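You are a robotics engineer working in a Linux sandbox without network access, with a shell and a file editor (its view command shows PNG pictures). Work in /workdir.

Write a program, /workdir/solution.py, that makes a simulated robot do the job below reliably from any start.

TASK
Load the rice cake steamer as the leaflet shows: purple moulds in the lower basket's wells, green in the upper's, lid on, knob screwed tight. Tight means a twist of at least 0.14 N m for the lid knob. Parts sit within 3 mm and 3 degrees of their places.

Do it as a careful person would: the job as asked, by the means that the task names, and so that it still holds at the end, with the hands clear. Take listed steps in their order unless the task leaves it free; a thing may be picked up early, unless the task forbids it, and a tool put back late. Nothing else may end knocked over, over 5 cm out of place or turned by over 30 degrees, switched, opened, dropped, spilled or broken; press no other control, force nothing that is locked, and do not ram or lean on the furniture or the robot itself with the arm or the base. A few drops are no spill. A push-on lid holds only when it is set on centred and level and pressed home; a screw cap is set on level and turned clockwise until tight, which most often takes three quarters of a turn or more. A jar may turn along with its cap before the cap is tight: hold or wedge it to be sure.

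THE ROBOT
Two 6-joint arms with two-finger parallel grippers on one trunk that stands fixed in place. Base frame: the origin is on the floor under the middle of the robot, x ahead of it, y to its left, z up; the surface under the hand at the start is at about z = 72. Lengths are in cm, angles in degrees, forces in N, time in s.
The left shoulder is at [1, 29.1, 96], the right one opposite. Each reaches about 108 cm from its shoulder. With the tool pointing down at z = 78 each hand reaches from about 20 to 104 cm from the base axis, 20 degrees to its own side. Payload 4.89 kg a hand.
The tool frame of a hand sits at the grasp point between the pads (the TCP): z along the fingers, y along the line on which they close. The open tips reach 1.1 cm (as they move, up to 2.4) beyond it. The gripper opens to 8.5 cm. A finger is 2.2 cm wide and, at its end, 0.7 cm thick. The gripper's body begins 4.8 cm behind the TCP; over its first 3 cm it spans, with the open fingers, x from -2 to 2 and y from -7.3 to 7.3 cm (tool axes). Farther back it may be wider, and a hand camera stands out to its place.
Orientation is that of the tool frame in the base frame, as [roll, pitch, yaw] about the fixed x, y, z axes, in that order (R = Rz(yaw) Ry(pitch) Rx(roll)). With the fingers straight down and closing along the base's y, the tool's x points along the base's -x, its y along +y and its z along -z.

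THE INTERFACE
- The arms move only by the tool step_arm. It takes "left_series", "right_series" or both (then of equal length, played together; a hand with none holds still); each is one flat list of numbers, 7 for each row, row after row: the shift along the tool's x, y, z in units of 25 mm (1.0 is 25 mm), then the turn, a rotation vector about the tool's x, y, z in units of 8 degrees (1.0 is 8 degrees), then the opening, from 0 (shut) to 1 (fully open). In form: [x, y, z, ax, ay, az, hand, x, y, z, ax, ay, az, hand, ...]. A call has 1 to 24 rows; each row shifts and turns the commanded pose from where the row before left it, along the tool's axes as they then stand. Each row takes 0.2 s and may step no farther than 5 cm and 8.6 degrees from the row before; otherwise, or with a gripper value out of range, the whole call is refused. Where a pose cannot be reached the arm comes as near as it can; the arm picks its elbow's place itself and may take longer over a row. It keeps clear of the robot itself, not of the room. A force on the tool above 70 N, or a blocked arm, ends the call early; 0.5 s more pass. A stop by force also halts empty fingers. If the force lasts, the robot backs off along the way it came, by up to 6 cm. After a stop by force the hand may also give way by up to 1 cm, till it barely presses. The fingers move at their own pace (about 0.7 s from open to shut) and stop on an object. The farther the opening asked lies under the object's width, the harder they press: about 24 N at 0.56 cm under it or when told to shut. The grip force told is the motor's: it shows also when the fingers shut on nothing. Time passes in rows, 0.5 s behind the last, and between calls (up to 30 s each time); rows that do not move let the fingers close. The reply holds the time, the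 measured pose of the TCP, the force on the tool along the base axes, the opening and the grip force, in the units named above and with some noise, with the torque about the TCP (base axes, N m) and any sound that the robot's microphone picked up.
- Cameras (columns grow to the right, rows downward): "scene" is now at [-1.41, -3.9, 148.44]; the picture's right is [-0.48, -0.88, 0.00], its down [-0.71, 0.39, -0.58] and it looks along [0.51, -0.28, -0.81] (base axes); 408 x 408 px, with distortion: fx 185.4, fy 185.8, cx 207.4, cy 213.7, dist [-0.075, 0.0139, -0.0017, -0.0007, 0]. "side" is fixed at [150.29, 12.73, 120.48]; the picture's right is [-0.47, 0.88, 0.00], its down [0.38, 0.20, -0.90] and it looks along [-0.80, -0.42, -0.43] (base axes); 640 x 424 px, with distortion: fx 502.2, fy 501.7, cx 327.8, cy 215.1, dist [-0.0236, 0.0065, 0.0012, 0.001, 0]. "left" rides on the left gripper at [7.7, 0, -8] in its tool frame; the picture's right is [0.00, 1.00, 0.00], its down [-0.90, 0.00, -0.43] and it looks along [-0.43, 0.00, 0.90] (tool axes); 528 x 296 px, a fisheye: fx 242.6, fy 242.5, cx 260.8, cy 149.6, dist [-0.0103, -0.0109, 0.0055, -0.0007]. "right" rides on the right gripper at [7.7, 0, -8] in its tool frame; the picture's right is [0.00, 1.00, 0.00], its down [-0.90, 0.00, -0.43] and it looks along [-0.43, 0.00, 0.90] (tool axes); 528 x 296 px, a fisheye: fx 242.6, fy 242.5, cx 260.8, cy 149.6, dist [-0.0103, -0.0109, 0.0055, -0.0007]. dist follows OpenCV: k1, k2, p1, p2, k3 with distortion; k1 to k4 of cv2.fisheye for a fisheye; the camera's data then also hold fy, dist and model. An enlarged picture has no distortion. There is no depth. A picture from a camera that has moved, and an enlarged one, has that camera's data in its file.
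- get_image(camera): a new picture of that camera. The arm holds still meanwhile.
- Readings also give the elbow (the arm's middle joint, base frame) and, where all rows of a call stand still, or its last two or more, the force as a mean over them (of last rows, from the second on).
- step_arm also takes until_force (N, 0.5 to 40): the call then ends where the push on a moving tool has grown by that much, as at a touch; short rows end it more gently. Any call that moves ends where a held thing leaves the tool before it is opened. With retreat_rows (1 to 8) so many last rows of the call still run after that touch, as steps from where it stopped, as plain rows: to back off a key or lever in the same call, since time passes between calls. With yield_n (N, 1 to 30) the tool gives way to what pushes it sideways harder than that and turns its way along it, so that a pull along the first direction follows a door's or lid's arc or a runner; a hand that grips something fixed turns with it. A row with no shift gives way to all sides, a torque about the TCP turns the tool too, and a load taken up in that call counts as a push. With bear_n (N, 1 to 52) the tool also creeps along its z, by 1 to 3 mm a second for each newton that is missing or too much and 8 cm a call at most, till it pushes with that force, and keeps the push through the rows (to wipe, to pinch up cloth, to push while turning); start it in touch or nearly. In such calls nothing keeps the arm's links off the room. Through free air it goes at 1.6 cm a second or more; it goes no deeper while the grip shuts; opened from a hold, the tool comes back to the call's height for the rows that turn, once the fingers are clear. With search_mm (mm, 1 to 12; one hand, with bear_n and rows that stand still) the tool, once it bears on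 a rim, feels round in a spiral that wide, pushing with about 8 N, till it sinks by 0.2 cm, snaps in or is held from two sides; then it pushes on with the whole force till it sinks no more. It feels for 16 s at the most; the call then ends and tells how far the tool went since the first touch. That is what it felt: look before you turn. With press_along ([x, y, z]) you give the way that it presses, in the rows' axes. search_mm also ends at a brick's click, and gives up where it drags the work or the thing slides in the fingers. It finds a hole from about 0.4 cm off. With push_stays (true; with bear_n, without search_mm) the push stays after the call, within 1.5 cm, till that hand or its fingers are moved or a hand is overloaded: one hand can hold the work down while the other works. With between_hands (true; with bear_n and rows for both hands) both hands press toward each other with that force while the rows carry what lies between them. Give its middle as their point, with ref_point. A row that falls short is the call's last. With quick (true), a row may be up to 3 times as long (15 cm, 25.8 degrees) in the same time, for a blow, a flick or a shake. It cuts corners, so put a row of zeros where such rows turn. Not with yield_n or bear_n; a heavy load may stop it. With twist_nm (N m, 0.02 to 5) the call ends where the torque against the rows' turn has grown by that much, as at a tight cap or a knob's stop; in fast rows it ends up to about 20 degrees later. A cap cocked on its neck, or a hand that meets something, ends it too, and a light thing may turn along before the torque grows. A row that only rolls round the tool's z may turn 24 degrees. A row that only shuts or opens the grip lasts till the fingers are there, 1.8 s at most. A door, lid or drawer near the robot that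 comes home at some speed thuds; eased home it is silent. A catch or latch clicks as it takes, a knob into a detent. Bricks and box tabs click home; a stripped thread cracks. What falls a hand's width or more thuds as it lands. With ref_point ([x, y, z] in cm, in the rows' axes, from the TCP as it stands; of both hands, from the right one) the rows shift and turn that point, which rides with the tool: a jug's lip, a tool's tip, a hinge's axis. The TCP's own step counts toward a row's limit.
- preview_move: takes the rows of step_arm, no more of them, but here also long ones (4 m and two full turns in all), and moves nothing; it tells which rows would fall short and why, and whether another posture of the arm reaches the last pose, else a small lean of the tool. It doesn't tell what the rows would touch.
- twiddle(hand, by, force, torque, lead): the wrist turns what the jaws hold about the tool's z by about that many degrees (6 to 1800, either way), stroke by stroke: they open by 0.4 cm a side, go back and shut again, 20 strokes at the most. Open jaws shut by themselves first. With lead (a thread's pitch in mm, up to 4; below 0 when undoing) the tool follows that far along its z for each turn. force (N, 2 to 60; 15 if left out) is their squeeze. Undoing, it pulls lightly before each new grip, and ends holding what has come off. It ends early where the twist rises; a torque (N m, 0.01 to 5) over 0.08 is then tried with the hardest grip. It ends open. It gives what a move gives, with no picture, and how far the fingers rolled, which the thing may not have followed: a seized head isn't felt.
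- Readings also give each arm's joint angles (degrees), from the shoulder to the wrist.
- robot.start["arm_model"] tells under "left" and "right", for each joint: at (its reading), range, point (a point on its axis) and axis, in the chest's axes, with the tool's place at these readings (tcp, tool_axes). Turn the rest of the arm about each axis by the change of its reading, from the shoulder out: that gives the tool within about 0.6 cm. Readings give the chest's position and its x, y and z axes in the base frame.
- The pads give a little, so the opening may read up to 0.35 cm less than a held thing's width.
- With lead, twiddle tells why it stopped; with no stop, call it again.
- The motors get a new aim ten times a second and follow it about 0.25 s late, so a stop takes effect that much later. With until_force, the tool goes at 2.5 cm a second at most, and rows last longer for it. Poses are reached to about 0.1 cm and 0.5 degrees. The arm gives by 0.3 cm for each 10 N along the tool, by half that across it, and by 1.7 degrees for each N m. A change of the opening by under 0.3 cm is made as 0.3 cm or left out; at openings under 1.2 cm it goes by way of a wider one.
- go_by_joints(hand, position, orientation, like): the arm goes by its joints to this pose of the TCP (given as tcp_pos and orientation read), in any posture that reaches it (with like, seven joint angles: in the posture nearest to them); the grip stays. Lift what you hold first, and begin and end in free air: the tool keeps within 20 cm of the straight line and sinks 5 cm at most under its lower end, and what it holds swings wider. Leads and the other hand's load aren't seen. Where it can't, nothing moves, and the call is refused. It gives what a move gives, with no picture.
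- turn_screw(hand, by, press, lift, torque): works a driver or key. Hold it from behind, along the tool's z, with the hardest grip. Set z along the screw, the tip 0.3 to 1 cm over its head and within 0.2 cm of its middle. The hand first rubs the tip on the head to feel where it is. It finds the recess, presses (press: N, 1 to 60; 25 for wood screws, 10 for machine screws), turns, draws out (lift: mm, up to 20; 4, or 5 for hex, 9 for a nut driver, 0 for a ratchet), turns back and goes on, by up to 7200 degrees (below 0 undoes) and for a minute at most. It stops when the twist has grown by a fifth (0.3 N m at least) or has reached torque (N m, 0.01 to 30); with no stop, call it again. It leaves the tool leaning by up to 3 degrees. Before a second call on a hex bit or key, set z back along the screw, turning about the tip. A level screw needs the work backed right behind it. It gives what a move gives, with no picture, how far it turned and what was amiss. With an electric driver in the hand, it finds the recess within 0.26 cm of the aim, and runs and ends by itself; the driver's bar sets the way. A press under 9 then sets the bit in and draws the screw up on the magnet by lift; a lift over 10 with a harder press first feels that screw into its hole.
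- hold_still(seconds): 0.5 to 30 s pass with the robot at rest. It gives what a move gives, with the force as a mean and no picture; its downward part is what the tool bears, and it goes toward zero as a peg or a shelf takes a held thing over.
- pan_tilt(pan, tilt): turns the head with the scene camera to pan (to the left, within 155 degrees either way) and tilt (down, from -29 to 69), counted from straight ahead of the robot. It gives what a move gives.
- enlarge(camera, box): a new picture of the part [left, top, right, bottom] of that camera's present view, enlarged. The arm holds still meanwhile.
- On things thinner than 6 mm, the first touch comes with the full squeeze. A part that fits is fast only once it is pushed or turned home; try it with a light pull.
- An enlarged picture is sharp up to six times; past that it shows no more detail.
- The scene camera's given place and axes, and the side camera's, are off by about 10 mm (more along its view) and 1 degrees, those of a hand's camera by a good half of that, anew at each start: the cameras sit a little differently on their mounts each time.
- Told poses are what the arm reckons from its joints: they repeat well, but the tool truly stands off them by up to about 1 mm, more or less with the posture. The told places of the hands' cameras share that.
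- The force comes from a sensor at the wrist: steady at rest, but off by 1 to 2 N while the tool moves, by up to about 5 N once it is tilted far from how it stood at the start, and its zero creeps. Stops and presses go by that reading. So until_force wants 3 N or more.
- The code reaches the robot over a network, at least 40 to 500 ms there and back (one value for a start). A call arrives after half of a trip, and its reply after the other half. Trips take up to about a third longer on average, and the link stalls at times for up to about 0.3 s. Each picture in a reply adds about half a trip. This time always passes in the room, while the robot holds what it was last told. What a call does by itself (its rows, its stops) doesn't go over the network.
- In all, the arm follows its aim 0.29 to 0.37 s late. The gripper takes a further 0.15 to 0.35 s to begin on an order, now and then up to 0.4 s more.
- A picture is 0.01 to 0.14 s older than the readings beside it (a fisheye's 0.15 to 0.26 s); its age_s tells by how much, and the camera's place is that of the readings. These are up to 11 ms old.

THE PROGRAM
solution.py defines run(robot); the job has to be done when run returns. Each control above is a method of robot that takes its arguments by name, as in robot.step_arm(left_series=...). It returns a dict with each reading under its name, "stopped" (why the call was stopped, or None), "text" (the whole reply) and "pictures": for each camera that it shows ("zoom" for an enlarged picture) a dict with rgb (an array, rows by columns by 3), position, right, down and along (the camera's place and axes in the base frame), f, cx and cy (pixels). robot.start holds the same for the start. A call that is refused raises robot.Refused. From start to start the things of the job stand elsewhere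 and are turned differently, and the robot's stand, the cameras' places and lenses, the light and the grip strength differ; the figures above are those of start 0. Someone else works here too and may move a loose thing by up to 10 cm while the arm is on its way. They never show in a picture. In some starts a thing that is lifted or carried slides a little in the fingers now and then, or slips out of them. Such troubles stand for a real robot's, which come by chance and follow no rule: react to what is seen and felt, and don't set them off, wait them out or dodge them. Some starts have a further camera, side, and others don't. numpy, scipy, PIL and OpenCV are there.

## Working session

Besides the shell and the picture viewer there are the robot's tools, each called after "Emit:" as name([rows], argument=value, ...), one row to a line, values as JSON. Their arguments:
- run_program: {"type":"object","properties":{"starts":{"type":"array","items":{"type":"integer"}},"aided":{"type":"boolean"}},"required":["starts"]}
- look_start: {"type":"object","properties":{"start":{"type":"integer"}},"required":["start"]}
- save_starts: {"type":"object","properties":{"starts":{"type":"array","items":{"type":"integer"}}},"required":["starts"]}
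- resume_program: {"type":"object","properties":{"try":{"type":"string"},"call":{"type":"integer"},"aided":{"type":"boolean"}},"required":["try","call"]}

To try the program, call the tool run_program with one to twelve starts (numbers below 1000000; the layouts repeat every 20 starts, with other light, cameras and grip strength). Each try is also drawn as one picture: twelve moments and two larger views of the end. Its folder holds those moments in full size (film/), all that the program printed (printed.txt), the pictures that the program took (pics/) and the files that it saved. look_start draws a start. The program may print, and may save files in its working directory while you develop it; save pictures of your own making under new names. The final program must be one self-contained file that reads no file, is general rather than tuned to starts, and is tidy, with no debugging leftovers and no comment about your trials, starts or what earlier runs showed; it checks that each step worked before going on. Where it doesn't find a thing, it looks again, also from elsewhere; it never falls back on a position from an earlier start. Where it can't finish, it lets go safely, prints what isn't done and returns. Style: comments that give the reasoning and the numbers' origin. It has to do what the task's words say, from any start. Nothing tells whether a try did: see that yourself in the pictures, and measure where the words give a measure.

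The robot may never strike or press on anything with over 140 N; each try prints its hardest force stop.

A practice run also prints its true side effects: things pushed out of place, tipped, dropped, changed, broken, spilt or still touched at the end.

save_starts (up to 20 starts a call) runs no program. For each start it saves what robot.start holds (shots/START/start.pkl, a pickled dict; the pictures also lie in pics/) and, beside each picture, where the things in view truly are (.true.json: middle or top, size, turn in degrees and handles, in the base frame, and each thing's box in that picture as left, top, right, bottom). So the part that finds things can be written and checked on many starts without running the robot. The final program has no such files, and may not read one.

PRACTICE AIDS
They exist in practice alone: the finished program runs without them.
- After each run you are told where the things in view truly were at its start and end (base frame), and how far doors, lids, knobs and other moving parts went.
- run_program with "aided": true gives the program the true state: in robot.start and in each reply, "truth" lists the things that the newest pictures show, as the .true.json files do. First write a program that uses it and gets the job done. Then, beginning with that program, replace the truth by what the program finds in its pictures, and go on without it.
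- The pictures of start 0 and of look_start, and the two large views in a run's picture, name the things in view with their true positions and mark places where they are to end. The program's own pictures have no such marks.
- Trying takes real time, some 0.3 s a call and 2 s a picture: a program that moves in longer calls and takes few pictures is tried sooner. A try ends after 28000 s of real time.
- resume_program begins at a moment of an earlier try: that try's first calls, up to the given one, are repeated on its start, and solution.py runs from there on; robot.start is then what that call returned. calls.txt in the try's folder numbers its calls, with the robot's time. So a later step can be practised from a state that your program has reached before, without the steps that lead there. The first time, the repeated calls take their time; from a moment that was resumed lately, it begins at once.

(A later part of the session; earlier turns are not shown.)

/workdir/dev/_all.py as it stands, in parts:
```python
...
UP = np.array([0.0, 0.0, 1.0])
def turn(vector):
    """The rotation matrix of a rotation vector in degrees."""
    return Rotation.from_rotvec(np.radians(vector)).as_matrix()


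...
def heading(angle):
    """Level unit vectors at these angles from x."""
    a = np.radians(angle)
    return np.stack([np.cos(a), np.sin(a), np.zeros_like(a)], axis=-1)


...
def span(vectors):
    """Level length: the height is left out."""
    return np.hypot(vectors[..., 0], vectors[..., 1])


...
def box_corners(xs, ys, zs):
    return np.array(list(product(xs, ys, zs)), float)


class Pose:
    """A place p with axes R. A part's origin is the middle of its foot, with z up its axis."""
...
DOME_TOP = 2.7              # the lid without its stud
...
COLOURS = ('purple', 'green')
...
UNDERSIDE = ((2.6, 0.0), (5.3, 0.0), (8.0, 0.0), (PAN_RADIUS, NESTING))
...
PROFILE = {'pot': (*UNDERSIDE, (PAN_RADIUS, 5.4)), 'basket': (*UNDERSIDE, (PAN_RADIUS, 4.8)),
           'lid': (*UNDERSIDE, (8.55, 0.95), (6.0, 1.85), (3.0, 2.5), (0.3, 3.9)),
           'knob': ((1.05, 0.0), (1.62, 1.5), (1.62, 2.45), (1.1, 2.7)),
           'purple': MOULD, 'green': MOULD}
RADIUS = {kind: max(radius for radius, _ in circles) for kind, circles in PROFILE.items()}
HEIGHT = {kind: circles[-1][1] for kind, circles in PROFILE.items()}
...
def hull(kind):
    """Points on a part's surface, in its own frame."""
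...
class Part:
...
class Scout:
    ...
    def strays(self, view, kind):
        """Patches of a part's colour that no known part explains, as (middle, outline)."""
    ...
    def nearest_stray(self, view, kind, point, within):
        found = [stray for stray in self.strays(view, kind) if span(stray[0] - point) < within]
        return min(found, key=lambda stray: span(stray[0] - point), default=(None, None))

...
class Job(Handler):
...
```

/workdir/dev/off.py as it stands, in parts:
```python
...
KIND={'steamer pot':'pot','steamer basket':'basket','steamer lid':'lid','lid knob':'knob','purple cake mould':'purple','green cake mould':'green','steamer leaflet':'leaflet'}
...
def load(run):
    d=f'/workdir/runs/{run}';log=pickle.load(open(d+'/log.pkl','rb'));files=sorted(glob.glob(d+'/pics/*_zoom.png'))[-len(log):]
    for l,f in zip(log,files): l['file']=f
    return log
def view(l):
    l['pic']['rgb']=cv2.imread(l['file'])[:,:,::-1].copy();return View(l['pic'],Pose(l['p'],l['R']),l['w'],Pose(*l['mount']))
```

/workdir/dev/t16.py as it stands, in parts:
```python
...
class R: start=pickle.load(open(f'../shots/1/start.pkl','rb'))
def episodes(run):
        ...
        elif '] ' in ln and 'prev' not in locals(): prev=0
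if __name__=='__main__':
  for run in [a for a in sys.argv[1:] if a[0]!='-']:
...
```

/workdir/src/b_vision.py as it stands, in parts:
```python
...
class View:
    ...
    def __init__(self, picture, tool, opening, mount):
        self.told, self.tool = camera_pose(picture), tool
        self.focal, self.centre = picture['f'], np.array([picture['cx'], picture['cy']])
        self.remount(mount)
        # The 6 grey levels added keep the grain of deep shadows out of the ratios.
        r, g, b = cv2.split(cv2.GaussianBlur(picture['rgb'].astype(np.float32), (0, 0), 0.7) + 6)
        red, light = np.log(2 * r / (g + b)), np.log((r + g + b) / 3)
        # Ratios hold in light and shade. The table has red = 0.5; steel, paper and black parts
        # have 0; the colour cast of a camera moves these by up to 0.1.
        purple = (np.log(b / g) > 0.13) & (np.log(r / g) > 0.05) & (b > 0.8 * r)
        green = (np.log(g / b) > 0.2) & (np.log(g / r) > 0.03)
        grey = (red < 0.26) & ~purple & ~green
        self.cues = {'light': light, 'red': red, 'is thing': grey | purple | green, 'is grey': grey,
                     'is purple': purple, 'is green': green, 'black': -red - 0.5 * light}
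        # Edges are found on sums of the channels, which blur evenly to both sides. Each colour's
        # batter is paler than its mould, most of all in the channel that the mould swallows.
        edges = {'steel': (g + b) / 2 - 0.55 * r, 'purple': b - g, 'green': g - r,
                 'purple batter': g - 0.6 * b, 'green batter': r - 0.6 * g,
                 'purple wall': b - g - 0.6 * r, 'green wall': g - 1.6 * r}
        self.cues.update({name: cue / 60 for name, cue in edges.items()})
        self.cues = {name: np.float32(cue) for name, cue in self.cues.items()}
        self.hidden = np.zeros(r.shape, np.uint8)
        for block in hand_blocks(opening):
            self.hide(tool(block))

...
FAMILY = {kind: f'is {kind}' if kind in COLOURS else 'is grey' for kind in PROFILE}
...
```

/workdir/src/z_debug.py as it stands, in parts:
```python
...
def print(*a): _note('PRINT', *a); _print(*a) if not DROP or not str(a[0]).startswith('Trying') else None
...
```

```bash
cd /workdir/dev && sed -i "s|files=sorted(glob.glob(d+'/pics/\*_zoom.png'))|files=sorted(glob.glob(d+'/pics/*_zoom.png'),key=lambda f:int(f.split('/')[-1].split('_')[0]))|" off.py && cat > sil.py <<'EOF'
from t16 import *
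PROFILE['knob']=((1.05, 0.0), (1.05, 1.1), (1.62, 1.55), (1.62, 2.45), (1.1, 2.7))
PROFILE['lid']=(*UNDERSIDE, (8.55, 0.95), (6.0, 1.85), (3.0, 2.5), (0.3, DOME_TOP), (0.3, 3.9))
def likeness(view, kind):
    red, light = view.cues['red'], view.cues['light']
    table = ~(view.cues['is thing'] > 0) & (view.hidden == 0)
    table_red, table_light = np.median(red[table]), np.median(light[table])
    sure = np.clip((light - table_light + 1.0) / 0.6, 0.15, 1)
    if kind in COLOURS:
        like = np.where(view.cues[FAMILY[kind]] > 0, 1, -sure)
    else:
        like = np.clip((table_red - 0.16 - red) / 0.1, -1, 1)
        like[(view.cues['is thing'] > view.cues['is grey'])] = -1
        like = np.where(like < 0, like * sure, like)
    return np.float32(np.where(view.hidden > 0, -0.05, like))

def silhouette(view, kind, pose, scale, size):
    circles = np.array([radius * heading(np.arange(0, 360, 15)) + height * UP for radius, height in PROFILE[kind]])
    pixels = (view.pixels(pose(circles)) - view.pixels(pose(HEIGHT[kind] / 2 * UP))) * scale + size
    shape = np.zeros((4 * size + 2, 4 * size + 2), np.uint8)
    for pair in zip(pixels, pixels[1:]):
        cv2.fillConvexPoly(shape, cv2.convexHull(np.int32(np.vstack(pair) * 32 + 8)), 255, shift=4)
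    return cv2.resize(shape, None, fx=0.5, fy=0.5, interpolation=cv2.INTER_AREA).astype(np.float32) / 255

def search(views, kind, middle, table, log=False):
    R0=RADIUS[kind]
    images=[likeness(v,kind) for v in views]
    axes=[turn(tilt*heading(az)) for tilt in range(0,181,20) for az in np.linspace(0,360,max(1,round(18*np.sin(np.radians(tilt)))),endpoint=False)]
    best=np.eye(3);pts=hull(kind)-HEIGHT[kind]/2*UP
    for k,(reach,step,res) in enumerate(((1.0,0,12),(0.3,0,12),(0.15,7,20),(0.06,2.5,32))):
        if step: axes=[best@turn((a*step,b*step,0)) for a in range(-2,3) for b in range(-2,3)]
        places=middle+R0*reach*box_corners(*[np.linspace(-1,1,13)]*3)
        small=[]
        for v,im in zip(views,images):
            n=round(len(im)*res/(R0*v.focal/((middle-v.camera.p)@v.camera.R[:,2])));sc=n/len(im)
            small.append((v,cv2.resize(im,(n,n),interpolation=cv2.INTER_AREA),sc,np.float32((v.pixels(places)+.5)*sc-.5)[None]))
        found=[]
        for R_ in axes:
            pose=Pose(middle-R_[:,2]*HEIGHT[kind]/2,R_);score=0
            for v,im,sc,uv in small:
                K=silhouette(v,kind,pose,sc,int(1.6*res))
                score=score+cv2.remap(cv2.filter2D(im,-1,K,borderType=cv2.BORDER_CONSTANT),uv,None,cv2.INTER_LINEAR)[0]
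            score=score/(res**2*np.pi*len(views))
            under=table-(places[:,2]+(pts@R_[2]).min())
            score-=np.maximum(under-R0*reach/8,0)/R0*2
            found.append((score.max(),places[score.argmax()],R_))
        s,middle,best=max(found,key=lambda f:f[0])
        if log: print('    ',k,round(s,3),middle,round(Pose(R=best).tilt))
    alt=None
    return Pose(middle-best[:,2]*HEIGHT[kind]/2,best),s

def cases(runs,kinds):
  for run in runs:
    for n,kind,lost,ep in episodes(run):
        if kind not in kinds or len(ep)<3: continue
        J=Job(R);room=J.room;l=ep[0];room.leaflet=Pose(*l['leaflet']);room.ground=l['ground'];room.table=l['table']
        for k,p,Rm,st in l['parts']: (room.stack if st else room.loose).append(Part(k,Pose(p,Rm)))
        mid=None;V=[]
        for l in ep:
            v=view(l)
            if mid is None: mid,_=J.nearest_stray(v,kind,lost,26)
            else: J.strays(v,kind);V.append(v)
        T=[t for l in ep for t in l['truth'] or [] if KIND.get(t['name'])==kind]
        if mid is None or len(V)<2: continue
        t=min(T,key=lambda t:span(t['centre']-mid)) if T else None
        yield run,n,kind,J,V,mid,t
if __name__=='__main__':
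    kinds=sys.argv[1].split(',')
    for run,n,kind,J,V,mid,t in cases([a for a in sys.argv[2:] if a[0]!='-'],kinds):
        t0=time.time();p,s=search(V,kind,mid,J.room.table,'-l' in sys.argv)
        print(run[-3:],n,kind[0],len(V),round(s,2),Part(kind,p).middle-t['centre'] if t else None,round(p.tilt),t and t['tilt'],round(time.time()-t0,1))
EOF
python3 sil.py knob 024_start121 024_start129 023_start111 021_start12 | paste - - | column -t -s$'\t'
```

```text
bash: column: command not found
```

```bash
cd /workdir/dev && python3 sil.py knob 024_start121 024_start129 023_start111 021_start12 | paste - -
```

```text
121 445 k 4 0.74 [-0.22  0.07  0.34] 22 0 1.0	121 469 k 3 0.66 [0.07 0.07 0.16] 93 90 0.7
121 483 k 3 0.61 [0.03 0.06 0.11] 90 90 0.7	121 507 k 3 0.71 [-0.01  0.01  0.12] 89 90 0.7
121 531 k 4 0.7 [ 0.01 -0.04  0.09] 75 72 1.0	121 556 k 5 0.63 [ 0.01 -0.03  0.09] 74 72 1.2
121 583 k 5 0.67 [ 0.04 -0.04  0.07] 73 70 1.2	121 608 k 5 0.67 [0.02 0.04 0.08] 74 70 1.2
121 631 k 4 0.73 [0.01 0.   0.12] 91 90 1.0	121 653 k 4 0.51 [0.06 0.04 0.08] 73 72 1.1
121 680 k 5 0.64 [0.06 0.07 0.08] 72 70 1.4	121 695 k 5 0.63 [0.07 0.04 0.09] 74 70 1.5
121 708 k 5 -0.76 [16.97 17.92  0.44] 104 70 1.4	121 723 k 5 0.62 [0.05 0.04 0.06] 72 70 1.5
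121 736 k 5 -0.71 [14.26 17.94  0.17] 83 70 1.5	121 754 k 5 -0.85 [41.83 21.81  2.39] 56 70 1.5
121 772 k 5 -0.63 [24.44 27.18  2.39] 75 70 1.5	121 789 k 5 -0.82 [28.27 23.19  2.39] 71 70 1.4
121 804 k 5 -0.42 [-8.75 26.02  0.15] 81 70 1.6	121 818 k 5 0.57 [0.03 0.02 0.08] 74 70 1.6
121 840 k 4 0.66 [0.04 0.06 0.05] 72 70 1.3	121 858 k 5 0.68 [0.04 0.06 0.09] 74 70 1.6
121 881 k 4 0.74 [-0.02 -0.01  0.16] 93 90 1.3	121 903 k 4 0.54 [0.08 0.09 0.06] 72 70 1.3
121 918 k 5 -0.51 [ 9.84 24.33  2.39] 106 70 1.6	121 931 k 5 -0.63 [23.03 16.84  0.12] 78 70 1.6
121 946 k 5 0.58 [0.04 0.08 0.06] 72 70 1.6	121 970 k 4 0.76 [0.04 0.05 0.1 ] 90 90 1.2
121 985 k 5 0.77 [0.06 0.04 0.16] 93 90 1.6	121 998 k 5 -0.83 [11.92 16.55  0.06] 82 90 1.5
121 1023 k 4 0.58 [ 0.05 -0.02  0.05] 71 70 1.2	121 1038 k 5 0.49 [-0.04  0.16  0.11] 65 70 1.5
121 1051 k 5 -0.72 [16.42 17.47  0.35] 98 70 1.5	121 1075 k 4 0.77 [-0.    0.06  0.14] 92 90 1.3
121 1090 k 5 0.78 [-0.02  0.03  0.14] 92 90 1.6	121 1103 k 5 -0.92 [14.56 18.93  0.09] 86 90 1.6
121 1118 k 5 0.77 [-0.01  0.03  0.11] 90 90 1.6	121 1135 k 5 -0.88 [37.26 19.73  1.2 ] 56 90 1.5
121 1152 k 5 -0.78 [24.34 20.47  1.95] 96 90 1.5	121 1167 k 5 -0.88 [39.11 18.75  0.71] 63 90 1.5
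121 1182 k 5 0.77 [-0.02  0.02  0.15] 93 90 1.6	121 1207 k 5 0.52 [0.03 0.01 0.11] 76 70 1.5
121 1231 k 4 0.75 [0.05 0.02 0.13] 92 90 1.2	121 1255 k 4 0.56 [0.03 0.05 0.05] 72 70 1.3
121 1278 k 4 0.74 [0.04 0.01 0.16] 93 90 1.3	121 1303 k 5 0.67 [-0.02  0.05  0.07] 73 70 1.6
121 1318 k 5 0.64 [-0.01  0.07  0.07] 73 70 1.6	121 1331 k 5 -0.65 [16.65 17.58  0.37] 101 70 1.7
121 1356 k 5 0.66 [ 0.07 -0.    0.07] 73 70 1.7	121 1374 k 5 0.67 [ 0.03 -0.03  0.06] 72 70 1.7
121 1399 k 5 0.64 [0.02 0.04 0.07] 73 70 1.7	129 401 k 3 0.83 [ 0.02 -0.07  0.04] 71 70 1.1
129 421 k 3 0.83 [ 0.06 -0.1   0.06] 73 70 1.0	129 441 k 3 0.68 [ 0.07 -0.    0.11] 90 90 1.0
129 462 k 3 0.82 [ 0.06 -0.01  0.04] 71 72 1.0	111 289 k 3 0.89 [0.06 0.04 0.01] 0 0 1.0
t12 297 k 3 0.91 [-0.02 -0.12 -0.05] 0 0 1.0	
```

```bash
cd /workdir/dev && python3 sil.py lid,basket 022_start5 022_start8 020_start3 022_start6 022_start16 021_start3 024_start121 024_start122 024_start124 024_start129 | awk '$5>-0.3' | paste - - ; python3 sil.py purple,green 022_start5 022_start8 022_start6 022_start16 022_start0 022_start14 | paste - - | head -32
```

```text
rt5 269 b 3 0.62 [-0.06 -0.05  0.01] 38 39 0.9	rt5 291 b 3 1.03 [0.04 0.05 0.05] 0 0 1.0
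rt5 604 l 5 0.14 [-2.23 -1.1   0.22] 118 70 1.5	rt8 47 b 3 0.96 [ 0.07 -0.3   0.6 ] 4 0 0.9
rt8 280 b 3 1.01 [ 0.17 -0.09  0.01] 0 0 0.9	rt8 475 l 5 0.16 [-2.49 -1.23 -0.07] 109 73 1.4
rt8 489 l 5 0.15 [-2.22 -1.14 -0.41] 111 73 1.4	rt8 531 l 5 0.14 [-0.08 -0.22  0.78] 71 73 1.4
rt8 546 l 5 0.16 [ 0.06 -0.06  0.01] 73 73 1.4	rt8 586 l 5 0.14 [-0.14  0.03  0.57] 73 73 1.4
rt8 601 l 5 0.16 [ 0.11 -0.1   0.01] 73 73 1.4	rt8 643 l 5 0.16 [-0.05 -0.09  0.23] 73 73 1.4
rt8 686 l 5 0.14 [-2.38 -1.25  0.23] 111 73 1.4	rt8 726 l 5 0.15 [-0.1   0.04  0.36] 73 73 1.5
rt8 768 l 5 0.14 [-0.19 -0.13  1.21] 69 73 1.4	rt3 180 l 3 0.87 [-0.13  0.03  0.04] 0 0 0.9
rt3 297 l 3 0.88 [-0.1   0.12  0.04] 0 0 1.0	t16 47 b 3 0.75 [ 0.02 -0.09 -0.02] 22 23 0.8
t16 68 b 3 0.95 [0.01 0.1  0.34] 2 0 0.9	rt3 186 l 3 0.87 [-0.15  0.11 -0.01] 0 0 0.9
rt3 205 b 3 1.0 [ 0.12 -0.02  0.03] 0 0 0.9	rt3 216 b 3 1.01 [ 0.04 -0.05  0.07] 0 0 0.9
rt3 226 b 3 1.0 [ 0.16 -0.07  0.03] 0 0 0.9	rt3 237 b 3 1.03 [0.15 0.07 0.03] 0 0 0.9
rt3 247 b 3 0.99 [ 0.12 -0.04 -0.06] 0 0 0.9	121 154 l 4 0.88 [-0.07 -0.02  0.14] 0 0 1.2
121 277 l 4 0.88 [-0.12  0.05  0.14] 0 0 1.2	121 298 l 4 0.88 [-0.05  0.03  0.14] 0 0 1.2
121 320 l 4 0.89 [-0.    0.01  0.14] 0 0 1.2	121 347 l 4 0.85 [ 0.09 -0.04  0.14] 0 0 1.2
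121 377 l 5 0.12 [-0.03 -0.07  0.4 ] 74 75 1.4	121 400 l 4 0.9 [-0.07  0.07  0.14] 0 0 1.3
122 146 l 4 0.88 [0.02 0.03 0.12] 0 0 1.2	122 273 l 4 0.22 [ 0.12 -0.01 -0.01] 65 65 1.1
124 259 l 6 0.09 [-0.22 -0.39  0.25] 79 75 1.7	124 281 l 6 0.1 [ 0.06 -0.1   0.08] 76 75 1.7
129 148 l 4 0.86 [-0.02 -0.09  0.14] 0 0 1.2	129 276 l 5 0.11 [ 0.51 -0.47  1.  ] 71 74 1.4
129 298 l 4 0.89 [0.02 0.07 0.14] 0 0 1.2	129 324 l 4 0.8 [ 0.06 -0.11  0.14] 0 0 1.2
129 357 l 4 0.89 [0.14 0.02 0.14] 0 0 1.2	
rt5 56 p 3 0.91 [-0.06  0.1   0.12] 4 0 0.8	rt5 93 p 3 0.86 [0.03 0.02 0.05] 180 180 0.9
rt5 114 p 3 0.87 [0.01 0.05 0.05] 76 76 0.8	rt5 134 p 3 0.89 [-0.08  0.07  0.08] 2 0 0.8
rt5 171 p 3 0.87 [0.05 0.08 0.08] 78 76 0.8	rt5 192 p 3 0.9 [0.03 0.   0.09] 0 0 0.8
rt5 347 g 3 0.71 [-0.    0.06  0.05] 76 76 0.8	rt5 367 g 3 0.88 [-0.07  0.07  0.12] 2 0 0.8
rt5 407 g 4 0.46 [0.03 0.06 0.05] 180 180 1.1	rt5 427 g 3 0.89 [0.01 0.07 0.05] 76 76 0.8
rt5 449 g 3 0.89 [-0.09  0.03  0.17] 5 0 0.8	rt5 492 g 5 -0.06 [-0.76  5.39  2.81] 90 0 1.3
rt5 518 g 3 0.78 [-0.06 -0.    0.04] 76 77 0.8	rt5 530 g 5 -0.04 [-0.02 -0.3   0.51] 81 0 1.3
rt5 553 g 3 0.91 [-0.1   0.02  0.13] 4 0 0.8	rt8 89 p 3 0.83 [ 0.08 -0.08 -0.  ] 76 76 0.8
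rt8 109 p 3 0.95 [ 0.01 -0.05  0.11] 2 0 0.9	rt8 160 p 3 0.79 [ 0.32 -0.14  1.39] 146 0 0.8
rt8 197 p 3 0.78 [ 0.08 -0.02  0.02] 76 76 0.8	rt8 217 p 3 0.91 [-0.02 -0.08  0.1 ] 2 0 0.8
rt8 366 g 3 0.96 [ 0.07 -0.04  0.01] 180 180 0.8	rt8 387 g 3 0.78 [0.08 0.02 0.02] 76 76 0.8
rt8 407 g 3 0.92 [ 0.   -0.09  0.16] 7 0 0.8	t16 171 p 3 0.65 [0.05 0.   0.06] 78 76 0.8
t16 181 p 3 0.58 [-0.    0.01  0.06] 78 76 0.8	t16 192 p 3 0.58 [0.03 0.   0.1 ] 75 76 0.8
t16 202 p 3 0.58 [-0.    0.03  0.06] 78 76 0.8	t16 213 p 3 0.59 [ 0.01 -0.01  0.1 ] 75 76 0.9
t16 223 p 3 0.57 [-0.02  0.    0.06] 78 76 0.8	t16 234 p 3 0.66 [ 0.02 -0.01  0.06] 78 76 0.8
rt0 61 p 3 0.77 [-0.07  0.09  0.03] 78 77 0.8	rt0 82 p 3 0.94 [-0.08  0.07  0.05] 2 0 0.8
rt0 118 p 3 0.95 [-0.08  0.02  0.1 ] 2 0 0.8	rt0 155 p 3 0.69 [0.   0.1  0.08] 74 76 0.8
rt0 166 p 3 0.53 [-0.04  0.1   0.05] 78 76 0.8	rt0 176 p 3 0.7 [0.07 0.13 0.07] 74 76 0.8
rt0 187 p 3 0.54 [-0.03  0.09  0.05] 78 76 0.8	rt0 197 p 3 0.7 [0.02 0.11 0.02] 76 76 0.8
t14 102 p 3 0.87 [-0.08 -0.04  0.01] 98 96 0.8	t14 122 p 3 0.58 [-0.04 -0.01  0.08] 77 77 0.8
t14 142 p 3 0.9 [-0.08 -0.01  0.11] 2 0 0.9	t14 194 p 3 0.84 [ 0.02 -0.03  0.07] 52 51 0.8
t14 205 p 3 0.9 [ 0.05 -0.01  0.06] 50 51 0.8	t14 216 p 3 0.89 [ 0.06 -0.01  0.1 ] 50 51 0.8
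t14 227 p 3 0.91 [ 0.05 -0.01  0.07] 50 51 0.8	t14 237 p 3 0.83 [ 0.04 -0.04  0.09] 52 51 0.8
```

```bash
cd /workdir && wc -l src/*.py && ls dev runs | head -80 && cat dev/sil.py
```

```text
  236 src/a_base.py
  470 src/b_vision.py
  278 src/c_arm.py
  353 src/d_scout.py
  261 src/e_handler.py
  250 src/f_job.py
   72 src/z_debug.py
 1920 total
dev:
_all.py
build.sh
cal0.pkl
cal0.py
e1.py
e2.py
e3.py
e4.py
e5.py
e6.py
e7.py
ed.py
exlib.py
fin.py
geo.py
hp.py
m0.pkl
mont.py
off.py
pv.py
rep.sh
sil.py
st.py
t1.py
t10.py
t11.py
t12.py
t13.py
t14.py
t15.py
t16.py
t17.py
t18.py
t19.py
t2.py
t20.py
t21.py
t22.py
t3.py
t4.py
t5.py
t6.py
t7.py
t8.py
t9.py

runs:
002_start0
003_start0
004_start0
005_start0
006_start0
007_start0
008_start0
009_start0
010_start1
010_start14
010_start16
010_start19
010_start6
010_start8
011_start0
011_start3
012_start0
012_start3
012_start5
012_start7
013_start0
014_start7
015_start3
016_start3
017_start7
018_start0
019_start0
019_start1
019_start10
019_start2
019_start3
019_start4
from t16 import *
PROFILE['knob']=((1.05, 0.0), (1.05, 1.1), (1.62, 1.55), (1.62, 2.45), (1.1, 2.7))
PROFILE['lid']=(*UNDERSIDE, (8.55, 0.95), (6.0, 1.85), (3.0, 2.5), (0.3, DOME_TOP), (0.3, 3.9))
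def likeness(view, kind):
    red, light = view.cues['red'], view.cues['light']
    table = ~(view.cues['is thing'] > 0) & (view.hidden == 0)
    table_red, table_light = np.median(red[table]), np.median(light[table])
    sure = np.clip((light - table_light + 1.0) / 0.6, 0.15, 1)
    if kind in COLOURS:
        like = np.where(view.cues[FAMILY[kind]] > 0, 1, -sure)
    else:
        like = np.clip((table_red - 0.16 - red) / 0.1, -1, 1)
        like[(view.cues['is thing'] > view.cues['is grey'])] = -1
        like = np.where(like < 0, like * sure, like)
    return np.float32(np.where(view.hidden > 0, -0.05, like))

def silhouette(view, kind, pose, scale, size):
    circles = np.array([radius * heading(np.arange(0, 360, 15)) + height * UP for radius, height in PROFILE[kind]])
    pixels = (view.pixels(pose(circles)) - view.pixels(pose(HEIGHT[kind] / 2 * UP))) * scale + size
    shape = np.zeros((4 * size + 2, 4 * size + 2), np.uint8)
    for pair in zip(pixels, pixels[1:]):
        cv2.fillConvexPoly(shape, cv2.convexHull(np.int32(np.vstack(pair) * 32 + 8)), 255, shift=4)
    return cv2.resize(shape, None, fx=0.5, fy=0.5, interpolation=cv2.INTER_AREA).astype(np.float32) / 255

def search(views, kind, middle, table, log=False):
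    R0=RADIUS[kind]
    images=[likeness(v,kind) for v in views]
    axes=[turn(tilt*heading(az)) for tilt in range(0,181,20) for az in np.linspace(0,360,max(1,round(18*np.sin(np.radians(tilt)))),endpoint=False)]
    best=np.eye(3);pts=hull(kind)-HEIGHT[kind]/2*UP
    for k,(reach,step,res) in enumerate(((1.0,0,12),(0.3,0,12),(0.15,7,20),(0.06,2.5,32))):
        if step: axes=[best@turn((a*step,b*step,0)) for a in range(-2,3) for b in range(-2,3)]
        places=middle+R0*reach*box_corners(*[np.linspace(-1,1,13)]*3)
        small=[]
        for v,im in zip(views,images):
            n=round(len(im)*res/(R0*v.focal/((middle-v.camera.p)@v.camera.R[:,2])));sc=n/len(im)
            small.append((v,cv2.resize(im,(n,n),interpolation=cv2.INTER_AREA),sc,np.float32((v.pixels(places)+.5)*sc-.5)[None]))
        found=[]
        for R_ in axes:
            pose=Pose(middle-R_[:,2]*HEIGHT[kind]/2,R_);score=0
            for v,im,sc,uv in small:
                K=silhouette(v,kind,pose,sc,int(1.6*res))
                score=score+cv2.remap(cv2.filter2D(im,-1,K,borderType=cv2.BORDER_CONSTANT),uv,None,cv2.INTER_LINEAR)[0]
            score=score/(res**2*np.pi*len(views))
            under=table-(places[:,2]+(pts@R_[2]).min())
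            score-=np.maximum(under-R0*reach/8,0)/R0*2
            found.append((score.max(),places[score.argmax()],R_))
        s,middle,best=max(found,key=lambda f:f[0])
        if log: print('    ',k,round(s,3),middle,round(Pose(R=best).tilt))
    alt=None
    return Pose(middle-best[:,2]*HEIGHT[kind]/2,best),s

def cases(runs,kinds):
  for run in runs:
    for n,kind,lost,ep in episodes(run):
        if kind not in kinds or len(ep)<3: continue
        J=Job(R);room=J.room;l=ep[0];room.leaflet=Pose(*l['leaflet']);room.ground=l['ground'];room.table=l['table']
        for k,p,Rm,st in l['parts']: (room.stack if st else room.loose).append(Part(k,Pose(p,Rm)))
        mid=None;V=[]
        for l in ep:
            v=view(l)
            if mid is None: mid,_=J.nearest_stray(v,kind,lost,26)
            else: J.strays(v,kind);V.append(v)
        T=[t for l in ep for t in l['truth'] or [] if KIND.get(t['name'])==kind]
        if mid is None or len(V)<2: continue
        t=min(T,key=lambda t:span(t['centre']-mid)) if T else None
        yield run,n,kind,J,V,mid,t
if __name__=='__main__':
    kinds=sys.argv[1].split(',')
    for run,n,kind,J,V,mid,t in cases([a for a in sys.argv[2:] if a[0]!='-'],kinds):
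        t0=time.time();p,s=search(V,kind,mid,J.room.table,'-l' in sys.argv)
        print(run[-3:],n,kind[0],len(V),round(s,2),Part(kind,p).middle-t['centre'] if t else None,round(p.tilt),t and t['tilt'],round(time.time()-t0,1))
```

```bash
cd /workdir && cat src/a_base.py
```

```text
"""Load the rice cake steamer with the right arm, guided by its hand camera.

The leaflet's steps are: a basket on the pot, five purple moulds into its wells, the second
basket on the first, five green moulds, the lid, the knob. All handles end in line, and the odd
well of each basket points to the leaflet.

Every part is looked at just before it is gripped, measured again in the hand just before it is
set down, lowered till it is felt to sit, and looked at once more after it has been let go.
Lengths are in cm, angles in degrees, forces in N.
"""
import heapq
from collections import namedtuple
from itertools import islice, product

import cv2
import numpy as np
from scipy.ndimage import gaussian_filter1d
from scipy.optimize import least_squares
from scipy.spatial import cKDTree
from scipy.spatial.transform import Rotation


class Trouble(Exception):
    """A step has not worked, and is worth another look and another try."""


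class Failure(Exception):
    """The job cannot be finished."""


# ---------------------------------------------------------------------------------------------
# Geometry

UP = np.array([0.0, 0.0, 1.0])


def turn(vector):
    """The rotation matrix of a rotation vector in degrees."""
    return Rotation.from_rotvec(np.radians(vector)).as_matrix()


def turn_vector(matrix):
    return np.degrees(Rotation.from_matrix(matrix).as_rotvec())


def heading(angle):
    """Level unit vectors at these angles from x."""
    a = np.radians(angle)
    return np.stack([np.cos(a), np.sin(a), np.zeros_like(a)], axis=-1)


def bearing(vector):
    return np.degrees(np.arctan2(vector[1], vector[0]))


def wrap(angle):
    return (angle + 180.0) % 360.0 - 180.0


def span(vectors):
    """Level length: the height is left out."""
    return np.hypot(vectors[..., 0], vectors[..., 1])


def angle_between(a, b):
    return np.degrees(np.arctan2(np.linalg.norm(np.cross(a, b)), a @ b))


def box_corners(xs, ys, zs):
    return np.array(list(product(xs, ys, zs)), float)


class Pose:
    """A place p with axes R. A part's origin is the middle of its foot, with z up its axis."""

    def __init__(self, p=(0, 0, 0), R=None):
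        self.p = np.array(p, float)
        self.R = np.eye(3) if R is None else R

    def __mul__(self, other):
        return Pose(self(other.p), self.R @ other.R)

    def __call__(self, points):
        return self.p + np.asarray(points, float) @ self.R.T

    def inverse(self):
        return Pose(-self.p @ self.R, self.R.T)

    def nudged(self, change):
        """Shifted by change[:3] and turned about its origin by change[3:], in base axes."""
        return Pose(self.p + change[:3], turn(change[3:]) @ self.R)

    def raised(self, height, way=UP):
        return Pose(self.p + height * way, self.R)

    @property
    def yaw(self):
        return bearing(self.R[:, 0])

    @property
    def tilt(self):
        return angle_between(self.R[:, 2], UP)


def upright(p, yaw=0.0):
    return Pose(p, turn(yaw * UP))


def hand_axes(yaw, lean=0.0):
    """Tool axes, fingers down. At yaw 0 they close along y and the camera is on the robot's side.

    A positive lean swings the fingers away from the camera's side, which lowers the camera.
    """
    return turn(yaw * UP) @ np.diag([-1.0, 1.0, -1.0]) @ turn([0, -lean, 0])


# ---------------------------------------------------------------------------------------------
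# The parts. Sizes were measured in calibrated hand-camera pictures and by touch; heights count
# from a part's foot.

TABLE_GUESS = 72.0          # from the robot's description; the calibration measures it
PAN_RADIUS = 8.5            # pot and baskets alike
PAN_WALL = 0.4
NESTING = 0.7               # the foot of a basket or the lid sinks this far into the rim below
HANDLE_END, HANDLE_WIDTH = 10.3, 3.9
HANDLE_DROP, HANDLE_THICKNESS = 1.55, 0.8       # the handle's top lies this far under the rim
FLOOR = 0.4                 # a basket's floor
WELL_DEPTH = 0.6
WELLS = 4.6 * heading(90 + 72 * np.arange(5)) + FLOOR * UP
ROW_PITCH = 0.646           # between rows of steam holes, which run from handle to handle
DOME_TOP = 2.7              # the lid without its stud
LEAFLET_WIDTH, LEAFLET_DEPTH, LEAFLET_HEIGHT = 42.0, 19.3, 26.5
LEAFLET_SETBACK = 13.5      # of its top edge behind its foot edge
COLOURS = ('purple', 'green')
PANS = ('pot', 'basket')
LARGE = (*PANS, 'lid')

# Circles (radius, height) on each part's surface, from the foot up.
UNDERSIDE = ((2.6, 0.0), (5.3, 0.0), (8.0, 0.0), (PAN_RADIUS, NESTING))
MOULD = ((1.3, 0.0), (1.95, 2.6), (1.95, 2.8))
PROFILE = {'pot': (*UNDERSIDE, (PAN_RADIUS, 5.4)), 'basket': (*UNDERSIDE, (PAN_RADIUS, 4.8)),
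           'lid': (*UNDERSIDE, (8.55, 0.95), (6.0, 1.85), (3.0, 2.5), (0.3, 3.9)),
           'knob': ((1.05, 0.0), (1.62, 1.5), (1.62, 2.45), (1.1, 2.7)),
           'purple': MOULD, 'green': MOULD}
RADIUS = {kind: max(radius for radius, _ in circles) for kind, circles in PROFILE.items()}
HEIGHT = {kind: circles[-1][1] for kind, circles in PROFILE.items()}


def steam_holes():
    """A hexagonal grid on the basket's floor, out to 7.2 cm, that keeps 2.3 cm from the wells."""
    holes = np.array([[(i + j % 2 / 2) * ROW_PITCH * 2 / 3 ** 0.5, j * ROW_PITCH, FLOOR]
                      for i, j in product(range(-12, 13), repeat=2)])
    return holes[(span(holes) < 7.2) & (span(holes[:, None] - WELLS).min(axis=1) > 2.28)]


HOLES = steam_holes()

# A circle on a part that shows as an edge, where `cue` rises (sign 1) or falls (-1) outward.
# It shows only where the line of sight passes inside or outside the listed (radius, height)s.
Edge = namedtuple('Edge', 'radius height cue sign inside outside', defaults=((), ()))


def mould_edges(colour):
    rim, lip, batter, foot = (1.95, 2.8), (1.74, 2.8), (1.66, 2.33), (1.32, 0.24)
    return [Edge(*rim, colour, -1, outside=[foot]),
            Edge(*foot, colour + ' wall', -1, outside=[rim]),
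            Edge(*lip, colour + ' batter', -1, inside=[batter]),
            Edge(*batter, colour + ' batter', -1, inside=[lip])]


def knob_edges():
    crown, skirt, foot = (1.59, 2.45), (1.59, 1.5), (1.05, 0.0)
    return [Edge(*crown, 'black', -1, outside=[skirt]), Edge(*foot, 'black', -1, outside=[skirt]),
            Edge(*skirt, 'black', -1, outside=[crown, foot])]


EDGES = {'pot': [Edge(8.49, 5.33, 'steel', -1)], 'basket': [Edge(8.49, 4.73, 'steel', -1)],
         'lid': [Edge(8.55, 0.75, 'steel', -1)], 'knob': knob_edges(),
         'purple': mould_edges('purple'), 'green': mould_edges('green')}


def hull(kind):
    """Points on a part's surface, in its own frame."""
    points = [radius * heading(np.arange(0, 360, 15)) + height * UP
              for radius, height in PROFILE[kind]]
    if kind in PANS:
        top = HEIGHT[kind] - HANDLE_DROP
        points.append(box_corners((-HANDLE_END, HANDLE_END), np.array([-0.5, 0, 0.5]) * HANDLE_WIDTH,
                                  (top - HANDLE_THICKNESS, top)))
    return np.vstack(points)


def name(kind):
    return kind + ' mould' * (kind in COLOURS)


class Part:
    def __init__(self, kind, pose, weight=0.0):
        self.kind, self.pose = kind, pose
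        self.weight = weight        # how good the sighting was that the pose comes from
        self.tried = []             # the hand's axes in the grips tried on it so far

    def __str__(self):
        return name(self.kind)

    @property
    def middle(self):
        return self.pose(HEIGHT[self.kind] / 2 * UP)

    @property
    def points(self):
        return self.pose(hull(self.kind))

    @property
    def askew(self):
        return self.pose.tilt > 1.0

    def solids(self):
        """The part as upright rings: rows of (x, y, inner radius, outer radius, bottom, top)."""
        if self.askew:
            points, middle = self.points, self.middle
            return np.array([[*middle[:2], 0, span(points - middle).max(),
                              points[:, 2].min(), points[:, 2].max()]])
        radius, height = RADIUS[self.kind], HEIGHT[self.kind]
        rings = [(0, 0, 0, radius, 0, height)]
        if self.kind == 'lid':
            rings = [(0, 0, 0, radius, 0, 1.5), (0, 0, 0, 6.5, 0, DOME_TOP), (0, 0, 0, 0.3, 0, height)]
        elif self.kind in PANS:
            rings = [(0, 0, radius - PAN_WALL, radius, 0, height),
                     (0, 0, 0, radius, 0, FLOOR + WELL_DEPTH)]
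            rings += [(x, y, 0, 1.2, 0, height - HANDLE_DROP)
                      for x in (-9.3, 9.3) for y in (-1.1, 1.1)]
        rings = np.array(rings, float)
        rings[:, :2] = self.pose(rings[:, :3] * (1, 1, 0))[:, :2]
        rings[:, 4:] += self.pose.p[2]
        return rings
```

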